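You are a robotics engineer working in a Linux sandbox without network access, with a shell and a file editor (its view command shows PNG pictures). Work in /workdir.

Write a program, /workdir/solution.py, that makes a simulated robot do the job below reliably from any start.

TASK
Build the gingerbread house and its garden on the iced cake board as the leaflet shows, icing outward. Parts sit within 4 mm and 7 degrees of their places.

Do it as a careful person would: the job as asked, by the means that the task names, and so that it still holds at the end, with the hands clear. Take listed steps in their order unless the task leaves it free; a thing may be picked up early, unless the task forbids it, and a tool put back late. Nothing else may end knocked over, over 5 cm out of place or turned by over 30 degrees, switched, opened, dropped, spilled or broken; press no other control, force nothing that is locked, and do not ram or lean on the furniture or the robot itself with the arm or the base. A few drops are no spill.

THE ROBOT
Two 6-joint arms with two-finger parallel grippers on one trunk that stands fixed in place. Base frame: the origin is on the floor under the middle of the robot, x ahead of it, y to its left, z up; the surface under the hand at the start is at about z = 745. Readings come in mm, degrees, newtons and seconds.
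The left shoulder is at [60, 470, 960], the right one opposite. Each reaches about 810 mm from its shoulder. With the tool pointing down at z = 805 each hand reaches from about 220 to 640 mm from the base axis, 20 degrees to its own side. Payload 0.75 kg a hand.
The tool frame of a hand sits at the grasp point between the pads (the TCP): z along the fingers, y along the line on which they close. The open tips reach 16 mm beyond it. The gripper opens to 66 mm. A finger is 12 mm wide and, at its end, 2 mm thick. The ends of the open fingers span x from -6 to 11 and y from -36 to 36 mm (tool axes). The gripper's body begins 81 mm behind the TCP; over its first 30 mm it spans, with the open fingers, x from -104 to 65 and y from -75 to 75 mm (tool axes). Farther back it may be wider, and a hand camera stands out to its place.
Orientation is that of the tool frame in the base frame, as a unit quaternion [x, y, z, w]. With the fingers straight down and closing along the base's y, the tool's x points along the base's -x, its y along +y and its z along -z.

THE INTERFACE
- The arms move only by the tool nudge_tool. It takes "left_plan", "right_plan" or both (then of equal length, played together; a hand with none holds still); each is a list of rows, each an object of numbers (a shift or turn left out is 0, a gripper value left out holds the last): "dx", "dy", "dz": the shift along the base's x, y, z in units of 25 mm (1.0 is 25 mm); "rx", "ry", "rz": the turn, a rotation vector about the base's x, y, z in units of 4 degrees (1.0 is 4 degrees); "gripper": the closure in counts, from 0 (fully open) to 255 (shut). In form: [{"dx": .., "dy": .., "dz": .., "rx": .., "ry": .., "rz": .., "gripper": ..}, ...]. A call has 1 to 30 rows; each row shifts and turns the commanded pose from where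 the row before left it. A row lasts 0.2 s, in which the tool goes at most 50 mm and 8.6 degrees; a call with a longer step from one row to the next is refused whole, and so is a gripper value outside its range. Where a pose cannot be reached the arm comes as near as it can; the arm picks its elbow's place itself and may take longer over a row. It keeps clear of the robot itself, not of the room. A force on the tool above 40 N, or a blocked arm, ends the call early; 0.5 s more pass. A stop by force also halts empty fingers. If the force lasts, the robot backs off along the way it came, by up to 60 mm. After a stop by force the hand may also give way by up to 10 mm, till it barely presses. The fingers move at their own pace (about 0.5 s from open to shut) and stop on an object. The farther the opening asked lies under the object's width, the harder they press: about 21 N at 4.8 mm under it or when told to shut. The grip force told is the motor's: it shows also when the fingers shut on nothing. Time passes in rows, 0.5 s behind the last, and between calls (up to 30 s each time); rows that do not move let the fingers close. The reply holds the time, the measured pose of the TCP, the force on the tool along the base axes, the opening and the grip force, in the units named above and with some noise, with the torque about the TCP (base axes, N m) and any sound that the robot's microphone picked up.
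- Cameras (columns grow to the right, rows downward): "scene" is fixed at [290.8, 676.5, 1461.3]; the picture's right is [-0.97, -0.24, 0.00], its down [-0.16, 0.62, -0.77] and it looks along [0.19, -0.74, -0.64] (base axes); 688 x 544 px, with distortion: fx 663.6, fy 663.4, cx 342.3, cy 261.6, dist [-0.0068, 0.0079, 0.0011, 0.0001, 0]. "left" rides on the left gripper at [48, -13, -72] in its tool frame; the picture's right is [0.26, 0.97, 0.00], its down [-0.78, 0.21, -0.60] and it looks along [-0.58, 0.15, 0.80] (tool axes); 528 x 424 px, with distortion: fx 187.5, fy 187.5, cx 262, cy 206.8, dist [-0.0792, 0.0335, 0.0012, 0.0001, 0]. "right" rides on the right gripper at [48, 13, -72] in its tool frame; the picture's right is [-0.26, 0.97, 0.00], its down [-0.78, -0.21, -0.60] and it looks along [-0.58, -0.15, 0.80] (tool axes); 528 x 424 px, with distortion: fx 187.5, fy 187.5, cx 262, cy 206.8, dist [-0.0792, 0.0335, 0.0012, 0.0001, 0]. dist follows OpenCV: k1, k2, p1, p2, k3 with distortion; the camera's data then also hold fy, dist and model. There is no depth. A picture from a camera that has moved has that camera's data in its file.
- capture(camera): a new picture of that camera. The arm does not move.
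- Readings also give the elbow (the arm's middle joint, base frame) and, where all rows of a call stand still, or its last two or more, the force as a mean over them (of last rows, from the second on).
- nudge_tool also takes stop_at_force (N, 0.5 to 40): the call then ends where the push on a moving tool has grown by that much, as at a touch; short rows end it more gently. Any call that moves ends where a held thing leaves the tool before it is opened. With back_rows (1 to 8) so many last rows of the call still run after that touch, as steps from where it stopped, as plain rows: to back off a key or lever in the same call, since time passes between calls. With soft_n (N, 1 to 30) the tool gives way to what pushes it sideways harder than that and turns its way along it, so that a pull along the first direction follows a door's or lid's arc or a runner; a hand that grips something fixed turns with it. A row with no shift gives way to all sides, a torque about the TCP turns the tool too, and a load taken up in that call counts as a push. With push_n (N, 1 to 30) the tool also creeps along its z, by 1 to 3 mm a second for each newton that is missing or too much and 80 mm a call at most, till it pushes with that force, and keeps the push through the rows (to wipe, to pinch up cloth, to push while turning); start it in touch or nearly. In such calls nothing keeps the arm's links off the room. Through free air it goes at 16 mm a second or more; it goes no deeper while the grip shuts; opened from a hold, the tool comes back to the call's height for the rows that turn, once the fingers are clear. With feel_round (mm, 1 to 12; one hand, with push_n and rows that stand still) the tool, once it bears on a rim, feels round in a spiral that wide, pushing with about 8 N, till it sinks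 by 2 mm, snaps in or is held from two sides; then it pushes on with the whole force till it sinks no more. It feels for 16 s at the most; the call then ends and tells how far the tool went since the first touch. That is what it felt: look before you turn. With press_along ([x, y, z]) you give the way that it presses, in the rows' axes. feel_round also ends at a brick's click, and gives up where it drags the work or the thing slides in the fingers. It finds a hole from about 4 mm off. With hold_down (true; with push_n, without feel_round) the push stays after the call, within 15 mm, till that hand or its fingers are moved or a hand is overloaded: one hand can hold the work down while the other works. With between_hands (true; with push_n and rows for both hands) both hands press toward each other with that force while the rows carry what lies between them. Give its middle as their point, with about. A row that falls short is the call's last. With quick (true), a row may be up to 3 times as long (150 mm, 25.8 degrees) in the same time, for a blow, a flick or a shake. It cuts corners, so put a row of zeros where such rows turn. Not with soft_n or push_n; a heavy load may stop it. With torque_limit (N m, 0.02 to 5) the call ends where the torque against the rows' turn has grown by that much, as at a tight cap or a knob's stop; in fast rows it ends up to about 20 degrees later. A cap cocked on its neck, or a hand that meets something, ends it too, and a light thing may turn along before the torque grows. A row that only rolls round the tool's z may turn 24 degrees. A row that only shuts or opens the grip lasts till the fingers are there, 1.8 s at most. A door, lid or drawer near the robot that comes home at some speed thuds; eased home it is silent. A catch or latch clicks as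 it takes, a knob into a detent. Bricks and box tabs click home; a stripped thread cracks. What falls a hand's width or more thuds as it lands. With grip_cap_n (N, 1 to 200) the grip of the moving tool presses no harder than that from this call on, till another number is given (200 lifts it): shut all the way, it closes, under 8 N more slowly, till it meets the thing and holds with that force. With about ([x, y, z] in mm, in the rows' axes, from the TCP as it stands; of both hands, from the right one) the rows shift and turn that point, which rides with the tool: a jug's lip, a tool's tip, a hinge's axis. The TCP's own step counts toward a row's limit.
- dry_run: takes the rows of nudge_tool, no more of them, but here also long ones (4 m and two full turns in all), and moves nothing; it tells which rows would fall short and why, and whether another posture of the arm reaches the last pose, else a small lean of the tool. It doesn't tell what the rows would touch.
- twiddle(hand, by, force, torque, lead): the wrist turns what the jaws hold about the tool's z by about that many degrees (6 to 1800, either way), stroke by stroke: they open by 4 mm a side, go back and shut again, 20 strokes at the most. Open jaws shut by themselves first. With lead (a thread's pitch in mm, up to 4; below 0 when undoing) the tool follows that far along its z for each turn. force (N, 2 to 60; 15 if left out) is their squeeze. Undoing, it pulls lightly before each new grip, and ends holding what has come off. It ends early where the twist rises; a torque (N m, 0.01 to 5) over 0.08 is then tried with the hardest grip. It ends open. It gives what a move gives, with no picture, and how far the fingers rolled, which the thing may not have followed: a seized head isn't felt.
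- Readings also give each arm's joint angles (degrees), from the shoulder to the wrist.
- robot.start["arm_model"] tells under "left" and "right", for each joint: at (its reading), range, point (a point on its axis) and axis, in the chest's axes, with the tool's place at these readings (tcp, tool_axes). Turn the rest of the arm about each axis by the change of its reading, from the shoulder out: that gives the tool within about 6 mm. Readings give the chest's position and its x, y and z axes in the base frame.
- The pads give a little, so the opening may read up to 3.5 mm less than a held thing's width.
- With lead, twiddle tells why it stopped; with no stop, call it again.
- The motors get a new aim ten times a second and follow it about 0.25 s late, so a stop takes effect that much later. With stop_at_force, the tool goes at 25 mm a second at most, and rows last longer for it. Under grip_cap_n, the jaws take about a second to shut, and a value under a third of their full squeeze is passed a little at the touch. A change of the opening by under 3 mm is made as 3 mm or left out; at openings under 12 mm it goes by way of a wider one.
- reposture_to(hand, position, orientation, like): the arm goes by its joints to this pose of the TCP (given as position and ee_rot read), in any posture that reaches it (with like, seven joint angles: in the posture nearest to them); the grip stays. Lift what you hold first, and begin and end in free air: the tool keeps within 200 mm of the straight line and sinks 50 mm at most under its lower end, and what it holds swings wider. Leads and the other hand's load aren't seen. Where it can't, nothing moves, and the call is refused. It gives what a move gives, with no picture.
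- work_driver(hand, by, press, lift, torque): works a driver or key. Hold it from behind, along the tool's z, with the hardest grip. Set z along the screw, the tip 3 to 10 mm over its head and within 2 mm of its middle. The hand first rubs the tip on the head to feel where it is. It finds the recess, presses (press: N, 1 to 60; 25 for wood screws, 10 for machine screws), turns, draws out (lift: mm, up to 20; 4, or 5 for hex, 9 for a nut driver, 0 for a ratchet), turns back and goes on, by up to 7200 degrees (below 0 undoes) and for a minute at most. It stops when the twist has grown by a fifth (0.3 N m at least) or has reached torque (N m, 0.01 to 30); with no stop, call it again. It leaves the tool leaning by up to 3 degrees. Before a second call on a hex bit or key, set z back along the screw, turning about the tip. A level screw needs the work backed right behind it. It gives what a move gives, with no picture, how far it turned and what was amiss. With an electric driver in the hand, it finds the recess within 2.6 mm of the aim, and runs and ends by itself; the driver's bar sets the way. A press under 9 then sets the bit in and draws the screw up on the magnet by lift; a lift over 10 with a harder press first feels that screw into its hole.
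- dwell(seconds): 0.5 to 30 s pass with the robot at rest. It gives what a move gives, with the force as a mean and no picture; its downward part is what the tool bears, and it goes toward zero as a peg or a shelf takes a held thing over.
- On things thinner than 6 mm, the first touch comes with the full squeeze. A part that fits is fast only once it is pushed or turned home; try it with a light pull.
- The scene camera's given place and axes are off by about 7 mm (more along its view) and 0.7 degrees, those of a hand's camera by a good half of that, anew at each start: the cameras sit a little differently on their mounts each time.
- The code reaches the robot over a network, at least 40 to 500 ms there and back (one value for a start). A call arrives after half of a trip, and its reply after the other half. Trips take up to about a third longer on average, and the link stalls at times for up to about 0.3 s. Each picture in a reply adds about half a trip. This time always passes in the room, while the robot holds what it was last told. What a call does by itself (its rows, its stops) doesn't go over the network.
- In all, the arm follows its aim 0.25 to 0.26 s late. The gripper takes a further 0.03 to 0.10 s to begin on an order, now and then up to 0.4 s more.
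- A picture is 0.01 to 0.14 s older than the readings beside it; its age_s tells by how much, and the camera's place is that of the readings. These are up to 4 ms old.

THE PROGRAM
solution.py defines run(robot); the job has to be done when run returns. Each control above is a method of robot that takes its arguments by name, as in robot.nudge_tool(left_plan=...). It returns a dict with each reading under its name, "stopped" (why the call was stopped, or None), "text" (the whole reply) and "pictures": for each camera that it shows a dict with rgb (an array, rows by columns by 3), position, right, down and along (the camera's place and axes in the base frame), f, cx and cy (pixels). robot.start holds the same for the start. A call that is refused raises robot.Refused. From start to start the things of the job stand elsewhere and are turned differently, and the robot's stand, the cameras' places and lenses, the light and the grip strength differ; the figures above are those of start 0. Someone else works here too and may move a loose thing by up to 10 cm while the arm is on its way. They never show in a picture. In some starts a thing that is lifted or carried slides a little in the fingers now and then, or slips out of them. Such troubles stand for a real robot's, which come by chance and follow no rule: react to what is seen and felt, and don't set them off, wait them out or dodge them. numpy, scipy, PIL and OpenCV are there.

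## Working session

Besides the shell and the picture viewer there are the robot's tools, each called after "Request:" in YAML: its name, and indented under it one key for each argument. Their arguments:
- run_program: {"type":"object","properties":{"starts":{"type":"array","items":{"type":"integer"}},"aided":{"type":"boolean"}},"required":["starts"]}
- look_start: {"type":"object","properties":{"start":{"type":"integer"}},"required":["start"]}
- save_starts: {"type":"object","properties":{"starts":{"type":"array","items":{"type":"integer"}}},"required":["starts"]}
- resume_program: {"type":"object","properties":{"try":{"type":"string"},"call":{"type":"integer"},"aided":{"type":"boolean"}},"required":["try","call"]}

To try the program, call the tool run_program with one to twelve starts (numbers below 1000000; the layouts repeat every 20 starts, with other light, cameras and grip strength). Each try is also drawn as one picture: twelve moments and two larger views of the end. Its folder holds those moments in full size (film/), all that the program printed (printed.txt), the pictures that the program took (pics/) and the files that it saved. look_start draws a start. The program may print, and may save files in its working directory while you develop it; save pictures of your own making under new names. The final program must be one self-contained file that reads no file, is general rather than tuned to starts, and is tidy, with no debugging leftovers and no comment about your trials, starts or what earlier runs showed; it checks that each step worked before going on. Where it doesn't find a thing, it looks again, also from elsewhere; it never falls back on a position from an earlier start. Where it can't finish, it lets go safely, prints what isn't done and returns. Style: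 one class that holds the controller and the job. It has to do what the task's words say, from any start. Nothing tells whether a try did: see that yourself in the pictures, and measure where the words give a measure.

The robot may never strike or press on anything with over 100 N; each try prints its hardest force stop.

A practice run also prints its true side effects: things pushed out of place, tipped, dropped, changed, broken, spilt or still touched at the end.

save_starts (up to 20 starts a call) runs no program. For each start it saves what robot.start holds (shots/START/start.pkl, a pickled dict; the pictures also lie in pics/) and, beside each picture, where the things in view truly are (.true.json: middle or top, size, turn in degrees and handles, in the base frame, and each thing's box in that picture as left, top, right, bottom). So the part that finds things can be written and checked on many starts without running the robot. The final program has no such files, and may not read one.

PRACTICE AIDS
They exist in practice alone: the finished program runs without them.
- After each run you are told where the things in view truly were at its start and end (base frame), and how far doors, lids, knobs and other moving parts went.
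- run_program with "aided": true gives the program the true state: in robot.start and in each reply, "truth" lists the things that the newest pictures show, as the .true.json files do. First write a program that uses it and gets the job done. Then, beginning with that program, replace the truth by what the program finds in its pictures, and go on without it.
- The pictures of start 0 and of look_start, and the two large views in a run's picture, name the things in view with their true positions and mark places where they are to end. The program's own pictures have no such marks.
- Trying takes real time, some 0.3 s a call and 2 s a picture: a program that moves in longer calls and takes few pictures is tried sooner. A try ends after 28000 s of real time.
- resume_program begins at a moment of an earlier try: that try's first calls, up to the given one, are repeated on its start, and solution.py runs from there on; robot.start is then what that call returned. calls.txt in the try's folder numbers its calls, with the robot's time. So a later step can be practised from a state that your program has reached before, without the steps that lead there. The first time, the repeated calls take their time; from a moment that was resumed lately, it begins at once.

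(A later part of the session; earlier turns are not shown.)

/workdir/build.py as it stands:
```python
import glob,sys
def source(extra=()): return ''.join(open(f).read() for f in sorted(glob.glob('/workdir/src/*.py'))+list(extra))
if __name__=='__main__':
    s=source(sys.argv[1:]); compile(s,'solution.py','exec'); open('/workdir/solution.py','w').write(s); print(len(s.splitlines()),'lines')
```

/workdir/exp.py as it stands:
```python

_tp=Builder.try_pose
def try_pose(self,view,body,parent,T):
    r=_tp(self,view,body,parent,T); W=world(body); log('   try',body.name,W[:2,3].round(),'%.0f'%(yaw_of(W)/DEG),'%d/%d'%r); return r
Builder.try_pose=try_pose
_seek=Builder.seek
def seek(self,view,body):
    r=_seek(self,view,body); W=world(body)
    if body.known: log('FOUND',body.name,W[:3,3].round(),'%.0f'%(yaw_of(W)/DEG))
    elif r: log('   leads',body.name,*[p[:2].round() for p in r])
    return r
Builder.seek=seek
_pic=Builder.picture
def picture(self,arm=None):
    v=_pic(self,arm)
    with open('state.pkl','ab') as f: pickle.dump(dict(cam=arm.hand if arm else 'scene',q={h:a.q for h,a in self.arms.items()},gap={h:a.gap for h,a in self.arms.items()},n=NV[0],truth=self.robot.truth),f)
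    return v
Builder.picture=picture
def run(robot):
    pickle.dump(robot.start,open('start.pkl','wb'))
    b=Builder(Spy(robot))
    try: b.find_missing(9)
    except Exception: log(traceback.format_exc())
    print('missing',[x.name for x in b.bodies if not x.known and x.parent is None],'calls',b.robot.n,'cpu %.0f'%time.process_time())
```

```bash
cd /workdir && ls && wc -l src/* hooks.py exp.py fake.py pl.py
```

```text
F.pkl
_all.py
boot.py
build.py
col.pkl
col.py
colp.py
dev.py
ex_head.py
exp.py
fake.py
hooks.py
kin.py
lf.pkl
lib.py
mont.py
o1.txt
o2.txt
old
pics
pl.py
poses.pkl
re1.py
runs
shapefit.py
shots
solution.py
src
start0
t1.py
t10.py
t11.py
t12.py
t13.py
t14.py
t15.py
t16.py
t17.py
t18.py
t19.py
t2.py
t20.py
t21.py
t22.py
t23.py
t24.py
t25.py
t26.py
t27.py
t28.py
t29.py
t3.py
t30.py
t31.py
t32.py
t33.py
t34.py
t4.py
t5.py
t6.py
t7.py
t8.py
t9.py
v
vw.py
   135 src/a_geom.py
   246 src/b_shapes.py
   144 src/bb_parts.py
    53 src/bc_robot.py
    57 src/c_vision.py
   137 src/cc_belief.py
   180 src/d_fit.py
    94 src/e_find.py
   278 src/f_plan.py
   107 src/fb_route.py
   422 src/g_robot.py
   469 src/h_job.py
    84 hooks.py
    24 exp.py
    47 fake.py
    33 pl.py
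  2510 total
```

```bash
cd /workdir && cat src/h_job.py
```

```text
    # ---- handling

    def holder(self, part):
        return next((arm for arm in self.arms.values() if arm.held is part), None)

    def company(self, part, reach):
        """The part and the things near it."""
        middle = apply(world(part), part.form.middle)
        return [part] + [body for body in self.bodies if body.known and body is not part and body.form is not LEAFLET
                         and not self.holder(body) and box_distance(body.form.box, apply(inv(world(body)), middle)) < reach]

    def confirm(self, arm, part):
        """Looks at a part and its neighbours; one that is not seen where it was is missing."""
        bodies = self.company(part, 40)
        verdicts = self.look(arm, bodies)
        if verdicts[0] is False and not self.holder(part):
            self.lose(next((body for body, found in zip(bodies, verdicts) if body is part.parent and found is False), part))
            raise Setback(f"the {part.name} is not where it was")

    def leave(self, arm):
        """Takes the hand out of a tight spot by the way that it came."""
        exit_, arm.exit = arm.exit, None
        if exit_ is not None:
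            self.glide(arm, exit_, free=not arm.held)
            self.rest(arm)

    def let_go(self, arm):
        arm.held = None
        self.set_gap(arm, arm.grasp.width + PLAY)
        arm.exit = backed(world(arm.tool), arm.grasp.depth + 16)
        self.leave(arm)

    def grips(self, arm):
        return max(arm.grasp.width - 5, 1.5) < arm.gap < arm.grasp.width + 3

    def reach_for(self, arm, part, option, grip, press=0.0):
        """Brings the open fingers round a part, by sight, and shuts them on it."""
        def tool(back):
            return backed(world(part) @ option.G, back)

        pinch, standoff = [apply(option.G, PINCH)], option.depth + 14
        if doubt(self.belief, part, arm.tool, pinch) > 3:
            self.watch(arm, self.company(part, 40), part, arm.tool, pinch, good=1.5)
            self.confirm(arm, part)
        self.travel(arm, angles_for(arm, tool(standoff + 6)), option.width + PLAY, self.holder(part) is None)
        self.confirm(arm, part)
        arm.grasp, arm.exit, W = option, tool(standoff + 6), gauge(tool(0), [PINCH])
        self.settle(arm, tool(standoff), W, 1.8)
        self.glide(arm, tool(0))
        self.settle(arm, tool(0), W, 1.1)
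        if press:
            self.inch(arm, shifted(tool(0), -Z * press), W, free=False)
        self.set_gap(arm, 0, grip)
        if not self.grips(arm):
            self.let_go(arm)
            raise Setback(f"the fingers missed the {part.name}")

    def take_over(self, arm, part):
        """Notes that a part now rides with the arm, centred and squared up by its fingers."""
        H = inv(world(arm.tool)) @ world(part)
        by_faces = part.form.slabs and abs(H[1, 1]) > 0.7
        if by_faces:
            H = pose(PINCH) @ pose(R=rot(np.cross(H[:3, 1], Y) * np.sign(H[1, 1]))) @ pose(-PINCH) @ H
        middle = apply(H, part.kind.centre if part.form is LOLLIPOP else apply(inv(H), PINCH) * (X + Z if by_faces else Z))
        if not self.holder(part):
            part.haunts = [(part.parent, part.T)]
        set_frame(self.belief, part, shifted(H, -Y * middle[1]), six(1.0, 1.5), arm.tool)
        arm.held = part

    def check_hold(self, arm, bodies=()):
        """Sees how the part lies in the fingers now."""
        part = arm.held
        if not self.grips(arm):
            raise Setback(f"the {part.name} has slipped out")
        loosen(self.belief, part, six(0.6, 0.8))
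        view = self.picture(arm)
        if self.examine(view, [part, *bodies])[0] is False:
            loosen(self.belief, part, six(3, 5))
            self.examine(view, [part])

    def pick(self, part, option):
        arm = self.arms[option.hand]
        self.reach_for(arm, part, option, part.kind.grip)
        self.take_over(arm, part)
        arm.exit = shifted(world(arm.tool), option.way * option.rise)
        self.leave(arm)
        self.check_hold(arm)

    def hand_over(self, part, option):
        giver, taker = self.holder(part), self.arms[option.hand]
        self.travel(giver, angles_for(giver, option.meeting @ inv(part.T)))
        self.check_hold(giver)
        self.reach_for(taker, part, option, part.kind.grip)
        self.take_over(taker, part)
        taker.exit = None
        self.let_go(giver)
        self.check_hold(taker)

    def set_down(self, part, option):
        """Lays a part down for the time being."""
        arm = self.holder(part)
        self.travel(arm, angles_for(arm, shifted(option.T, Z * 34) @ inv(part.T)))
        self.check_hold(arm, self.company(part, 120)[1:])
        arm.exit = world(arm.tool)
        self.glide(arm, shifted(option.T, Z * 4) @ inv(part.T))
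        self.inch(arm, shifted(option.T, -Z) @ inv(part.T), free=False)
        hang(self.belief, part, None)
        loosen(self.belief, part, six(2, 4))
        self.let_go(arm)

    def misplacement(self, part, place):
        """How far a part's keys lie from a place on the board, and by what angle it is turned from it."""
        D = inv(world(self.board) @ place) @ world(part)
        D = min((inv(turn) @ D for turn in symmetries(part.kind)), key=lambda T: -np.trace(T))
        angle = np.linalg.norm(rotvec(D[:3, :3])) if part.form.slabs else np.arccos(min(D[2, 2], 1))
        return np.linalg.norm(apply(D, part.kind.keys) - part.kind.keys, axis=1).max(), angle

    def put(self, part, option):
        """Lowers a part into its place under the eyes of both hand cameras, and lets it go there."""
        arm, kind = self.holder(part), part.kind
        spotter, seat = self.other(arm), option.seat
        way = seat[:3, :3] @ kind.way

        def tool(height, aside=0):
            return world(self.board) @ shifted(seat, way * height + aside) @ inv(part.T)

        def height():
            return np.mean((apply(inv(world(self.board)) @ world(part), kind.keys) - apply(seat, kind.keys)) @ way)

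        def sight():
            self.rest(arm)
            found = [self.examine(view, [part] + base) for view in [self.picture(arm), self.picture(spotter)]]
            if not any(verdicts[1] for verdicts in found):
                self.lose(self.board)
                raise Setback("the board is not where it was")

        def lower(to, aside, W, push):
            """Goes down in steps till the part is at that height or holds the tool back by push."""
            aim, end = height(), to - push * (to <= 0)
            while aim > end and height() - aim < push - 1:
                aim = max(min(aim, height()) - (5 if aim - height() > -2 and aim < start - 3 else 3.5), end)
                self.inch(arm, tool(aim, aside), W, free=False)
            return height() < to + 2.5

        self.travel(arm, angles_for(arm, tool(kind.clear + 22)))
        base = [self.board] + [body for body in self.company(part, kind.clear + 90)[1:] if body.parent is self.board]
        self.check_hold(arm, base)
        arm.exit, part.haunts = tool(kind.clear + 22), [(self.board, seat)]
        self.glide(arm, tool(kind.clear + 9))
        self.rest(arm)
        way_in = [s for rise in (0, kind.clear) for s in hand_solids(arm.hand, tool(rise), 30)]
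        self.watch(spotter, [part] + base, part, self.board, kind.keys, way_in)
        gates = sorted({kind.clear, kind.engage}, reverse=True)
        for attempt in range(6):
            aside = np.cross(way, self.rng.normal(0, 0.8 * (attempt > 1), 3))
            for gate, to in zip(gates, [kind.engage + 5] * (len(gates) - 1) + [kind.drop]):
                sight()
                W = gauge(world(arm.tool), apply(part.T, kind.keys), world(self.board)[:3, :3] @ way)
                self.settle(arm, tool(gate + 3, aside), W, 0.85)
                start = height()
                if not lower(to, aside, W, 7):
                    break
            else:
                loosen(self.belief, part, six(0.8, 1.0))
                sight()
                if self.misplacement(part, shifted(seat, way * kind.drop))[0] < 2.8:
                    break
            self.glide(arm, shifted(world(arm.tool), world(self.board)[:3, :3] @ way * max(gate + 6 - height(), 3)), 6, free=False)
            gates = [each for each in gates if each <= gate]
            loosen(self.belief, part, six(1.0, 1.5))
            loosen(self.belief, self.board, six([1, 1, 0], [0, 0, 0.5]))
        else:
            raise Setback(f"the {part.name} does not go in")
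        hang(self.belief, part, self.board)
        part.T = shifted(part.T, -way * kind.drop)
        self.let_go(arm)
        loosen(self.belief, part, six(1.2, 1.5))
        loosen(self.belief, self.board, six([0.6, 0.6, 0], [0, 0, 0.3]))
        sight()
        if not self.sits(part, seat):
            raise Setback(f"the {part.name} does not sit in its place")
        part.place = option.place

    def slide(self, body, goal):
        """Slides the empty board or a rack over the table to a pose."""
        for _ in range(4):
            start, (handle, grasps) = world(body), handle_grasps(body.form, self.rng)
            shift, turn = apart(start, goal)
            if shift < 12 and turn < 5 * DEG:
                return
            end = between(start, goal, min(1, 125 / shift))
            skew = np.abs(np.cross(grasps.lever @ start[:3, :3].T, unit(end[:3, 3] - start[:3, 3]))[:, 2])
            offers = [make_offer(arm, handle, grasps, start[None], Z, 0) for arm in self.arms.values()]
            for offer in offers:
                offer.cost = offer.cost + strain(offer.arm, end @ grasps.G) + skew / 30
            things, fixed = crowd(self.solids([body]) + BOUNDS), crowd(self.solids(self.family(body)) + BOUNDS)
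            options = [o for offer in offers for o in free_options(offer, things, 6) if slack(hand_solids(o.hand, end @ o.G, 30), fixed) > 0]
            if not options:
                raise Setback(f"no grasp slides the {body.name}")
            option = min(options, key=lambda o: o.cost)
            arm = self.arms[option.hand]
            self.reach_for(arm, body, option, 200, press=2.5)
            grasp = inv(world(body)) @ world(arm.tool)
            aim = shifted(end @ grasp, -Z * 1.5)
            self.glide(arm, aim, free=False)
            lag = (aim - world(arm.tool))[:3, 3] * (X + Y)
            self.inch(arm, shifted(aim, unit(lag) * min(np.linalg.norm(lag), 20)), free=False)
            self.rest(arm)
            moved = world(arm.tool) @ inv(grasp)
            body.T = flat(*moved[:2, 3], yaw_of(moved), start[2, 3])
            loosen(self.belief, body, six([5, 5, 0], [0, 0, 3]))
            self.let_go(arm)
            self.glide(arm, backed(world(arm.tool), 25), 15)
            self.confirm(arm, body)

    # ---- planning

    def give_offers(self, kind, grasps, T, arms=None):
        """Each arm's offer to bring a part to its seat at pose T."""
        way = T[:3, :3] @ kind.way
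        seats = shifted(T, way * kind.drop) @ symmetries(kind)
        return [make_offer(arm, kind, grasps, seats, way, kind.clear + 22) for arm in arms or self.arms.values()]

    def take_offers(self, kind, grasps, T, seated=False):
        """Each arm's offer to take up a part that has pose T, maybe in a seat on the board."""
        way, rise = (T[:3, :3] @ kind.way, kind.clear + 22) if seated else (Z, 34)
        return [make_offer(arm, kind, grasps, T[None], way, rise) for arm in self.arms.values()]

    def held_grasp(self, arm):
        return Record(hand=arm.hand, G=inv(arm.held.T), width=arm.grasp.width, depth=arm.grasp.depth, cost=0)

    def stopover(self, part, gives, things, keep_off=()):
        """Options that lay a part down where it can be taken up with one of the grasps that give it, if any are named."""
        kind, arm, turns = part.kind, self.holder(part), symmetries(part.kind)
        grasps = gathered(kind, [self.held_grasp(arm)]) if arm else sample_grasps(kind, self.rng, 9000)
        if not arm:
            usable = np.any([np.isfinite(offer.cost[0]) for offer in self.take_offers(kind, grasps, world(part))], 0)
            grasps = chosen(grasps, np.flatnonzero(usable)[:250])
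        onward = [(self.arms[hand], gathered(kind, [o for o in gives if o.hand == hand])) for hand in {o.hand for o in gives}]
        spots = []
        for T in resting_poses(kind, world(self.board), self.front, things, self.rng, keep_off):
            offers = [make_offer(taker, kind, later, T @ turns, Z, 34) for taker, later in onward]
            spots.append((min([offer.cost.min() for offer in offers] or [abs(T[1, 3] + 200) / 200]), T, offers))
        takes, best = [] if arm else self.take_offers(kind, grasps, world(part)), None
        for cost, T, offers in sorted(spots, key=lambda spot: spot[0])[:60]:
            limit = best[-1].cost if best else np.inf
            if cost > limit - 1.5:
                break
            cost = min([o.cost for offer in offers for o in free_options(offer, things, 3)] or [np.inf if offers else cost])
            if cost < limit:
                lays = [make_offer(giver, kind, grasps, T @ turns, Z, 34) for giver in ([arm] if arm else self.arms.values())]
                plan = cheapest([[None, o] for o in free_options(lays[0], things, 3)] if arm else
                                [direct_options(take, lay, things, limit - cost) for take, lay in zip(takes, lays)])
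                if plan:
                    plan[-1].cost += cost
                    best = cheapest([best, plan])
        if best:
            vars(best[-1]).update(place=None, seat=None, cost=best[-1].cost + STOPOVER_COST)
        return best

    def free_places(self, name):
        return [place for place in dict(STEPS)[name] if not any(part.place is place for part in self.parts(name))]

    def plan(self, part, place):
        """Options that bring a part to a place on the board, or nearer to it: one to take it, and one for each grasp after that."""
        kind, board, arm = part.kind, world(self.board), self.holder(part)
        things, grasps = crowd(self.solids([part]) + BOUNDS), sample_grasps(kind, self.rng)
        offers = self.give_offers(kind, grasps, board @ place)
        if arm:
            takes = [self.held_grasp(arm)]
            plan = cheapest([None, o] for o in free_options(self.give_offers(kind, gathered(kind, takes), board @ place, [arm])[0], things))
        else:
            takes = self.take_offers(kind, grasps, world(part), part.parent is self.board)
            plan = cheapest(direct_options(take, give, things) for take, give in zip(takes, offers))
        if cost_of(plan) > 5.5:
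            gives = [o for offer in offers for o in free_options(offer, things)]
            if kind.form.slabs or kind.form is STICK:
                takes = takes if arm else [o for offer in takes for o in free_options(offer, things)]
                plan = cheapest([plan, relay_options(self.arms, kind, takes, gives, things, self.rng)])
            elif gives and (not plan or part.stopovers < 2):
                plan = cheapest([plan, self.stopover(part, gives, things)])
        if plan and not hasattr(plan[-1], "place"):
            T = inv(board) @ plan[-1].T
            plan[-1].place, plan[-1].seat = place, shifted(T, -T[:3, :3] @ kind.way * kind.drop)
        return plan

    def carry_out(self, part, plan):
        if not plan:
            raise Setback(f"no grasp brings the {part.name} to its place")
        if not self.holder(part):
            self.pick(part, plan[0])
        for option in plan[1:]:
            if option.hand != self.holder(part).hand:
                self.hand_over(part, option)
        part.stopovers += plan[-1].place is None
        if plan[-1].seat is None:
            self.set_down(part, plan[-1])
        else:
            self.put(part, plan[-1])

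    def access(self, board, name, place):
        """What the cheapest grasp costs that gives a part into a place last of its step, with the board at that pose."""
        built = [solid(BOARD, board)] + [s for s in self.solids() if s.form is LEAFLET]
        for step, places in STEPS[:[step for step, _ in STEPS].index(name) + 1]:
            built += [solid(KINDS[step].form, board @ other) for other in places if other is not place]
        offers = self.give_offers(KINDS[name], sample_grasps(KINDS[name], self.rng, 1000), board @ place)
        return min([o.cost for offer in offers for o in free_options(offer, crowd(built), 4, 60)] or [np.inf])

    def room_for(self, body, goal):
        """How much room the other boards and racks, with what they bear, leave a thing on its way to a pose."""
        fixed = [s for s in self.solids(self.family(body)) if not s.body.kind or s.body.parent]
        return slack(lane(body.form, world(body), goal)[1:], crowd(fixed + BOUNDS, -np.inf), 15)

    def working_pose(self):
        """A pose of the board, not far from its own, in which all places are within easy reach."""
        start, tasks = world(self.board), [(name, place) for name, places in STEPS[4:] for place in places]
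        pulls = np.linspace(0, max(start[0, 3] - self.front - 65, 0), 6)
        moves = sorted(itertools.product(-pulls, np.arange(-180, 181, 30), [0]), key=np.linalg.norm)
        best, least = start, np.inf
        for move in moves:
            board = shifted(start, move)
            bother, worst = np.linalg.norm(move) / 160 + 0.6 * any(move), 0
            if bother + 0.8 > least:
                break
            room = self.room_for(self.board, board) if any(move) else 15
            bother += np.inf if room < 3 else (15 - room) / 20
            for task in list(tasks):
                if bother + worst >= least:
                    break
                cost = self.access(board, *task)
                if cost > worst:
                    worst, tasks = cost, [task] + [other for other in tasks if other is not task]
            if bother + worst < least:
                best, least = board, bother + worst
        return best

    def reach_cost(self, part, move=0):
        grasps = sample_grasps(part.kind, self.rng, 800)
        return min(offer.cost.min() for offer in self.take_offers(part.kind, grasps, shifted(world(part), move)))

    def rack_pose(self, rack):
        """The nearest pose of a rack in which all that it bears is within easy reach."""
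        start, parts = world(rack), self.family(rack)[1:]
        axis = start[:3, 1] * -np.sign(start[0, 1])
        for pull, way in itertools.product(range(25, 130, 15), (axis, -X)):
            goal = shifted(start, way * pull)
            if self.room_for(rack, goal) > 2 and all(self.reach_cost(part, way * (pull - 12)) < EASY for part in parts):
                return goal
        return start

    # ---- the job

    def fetch(self, body, goal):
        """Slides a thing to a pose, having laid aside the sweets that are in its way."""
        if apart(world(body), goal)[0] < 12:
            return
        way = lane(body.form, world(body), goal)
        for part in self.bodies:
            if part.kind and part.parent is None and slack([solid(part.form, world(part), margin=10)], crowd(way[1:], -np.inf)) < 0:
                plan = self.stopover(part, [], crowd(self.solids([part]) + BOUNDS), way)
                if plan:
                    self.carry_out(part, plan)
        self.slide(body, goal)

    def recover(self):
        """Frees the hands after a setback and finds what is missing."""
        for arm in self.arms.values():
            if arm.held and not self.grips(arm):
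                self.lose(arm.held)
            if arm.exit is not None and not arm.held:
                self.set_gap(arm, arm.grasp.width + PLAY)
            self.leave(arm)
        self.find_missing()

    def lay_down(self):
        """Empties the hands onto a free spot."""
        for part in [arm.held for arm in self.arms.values() if arm.held]:
            self.carry_out(part, self.stopover(part, [], crowd(self.solids([part]) + BOUNDS)))

    def sits(self, part, place):
        shift, turn = self.misplacement(part, place)
        return shift < 3.2 and turn < 5.5 * DEG

    def next_task(self):
        """The part and the place that are due, or None."""
        for name, _ in STEPS:
            parts = self.parts(name)
            for part in parts:
                if part.place is None and part.parent is self.board:
                    part.place = next((place for place in self.free_places(name) if self.sits(part, place)), None)
            free = self.free_places(name)
            if free:
                if len(free) > 1 and name not in self.orders:
                    self.orders[name] = max(free, key=lambda place: self.access(world(self.board), name, place))
                part = min((part for part in parts if part.place is None), key=lambda part: (not self.holder(part), part.parent is not self.board))
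                return part, self.orders[name] if len(free) > 1 else free[0]
        return None

    def inspect(self):
        """Looks the work over from several sides; a part that bears no other and is off its place is due again."""
        parts = self.family(self.board)[1:]
        points, weight, verdicts = np.array([apply(world(part), part.form.middle) for part in parts]), np.ones(len(parts)), []
        for part in parts:
            loosen(self.belief, part, six(0.8, 1.0))
        for _ in range(3):
            view, seen = self.overlook(points, weight)
            weight *= 1 - 0.85 * seen
            verdicts.append(self.examine(view, [self.board] + parts)[1:])
        for part, found in zip(parts, zip(*verdicts)):
            gone = False in found and True not in found
            if part.kind.colour in ("ginger", "green"):
                if gone or not self.sits(part, part.place):
                    print(f"The {part.name} may have shifted.")
            elif gone:
                self.lose(part)
            elif not self.sits(part, part.place):
                part.place = None

    def advance(self):
        """Does the next piece of the job; tells whether there was one."""
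        self.recover()
        if not self.homes:
            self.homes = [(body, world(body)) for body in self.bodies if body.name.endswith("rack")]
            self.front = min(apply(s.T, s.form.balls[:, :3])[:, 0].min() for s in self.solids())
        if not self.board_ready:
            self.lay_down()
            self.board_goal = self.working_pose() if self.board_goal is None else self.board_goal
            self.fetch(self.board, self.board_goal)
            self.board_ready = True
        task = self.next_task()
        if task:
            part, place = task
            if any(part.parent is rack for rack, _ in self.homes) and self.reach_cost(part) > EASY:
                self.fetch(part.parent, self.rack_pose(part.parent))
            self.carry_out(part, self.plan(part, place))
            self.inspected = False
            return True
        for rack, home in self.homes:
            if apart(world(rack), home)[0] > 35:
                self.fetch(rack, home)
        if self.inspected:
            return False
        self.inspect()
        self.inspected = True
        return True

    def build(self):
        """Goes on with the job as long as it gets anywhere, and ends with the hands empty and clear."""
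        most, patience = 0, PATIENCE
        while patience:
            try:
                if not self.advance():
                    break
            except Setback as setback:
                print(f"Setback: {setback}.")
            placed = sum(body.place is not None for body in self.bodies)
            most, patience = max(most, placed), PATIENCE if placed > most else patience - 1
        for action in [self.lay_down] * 3 + [lambda arm=arm: self.retire(arm) for arm in self.arms.values()] * 2:
            try:
                action()
            except Setback as setback:
                print(f"Setback: {setback}.")
        undone = [body.name for body in self.bodies if body.kind and body.place is None]
        print("Not in place: " + ", ".join(undone) + "." if undone else "The house and its garden are built.")


def run(robot):
    Builder(robot).build()
```

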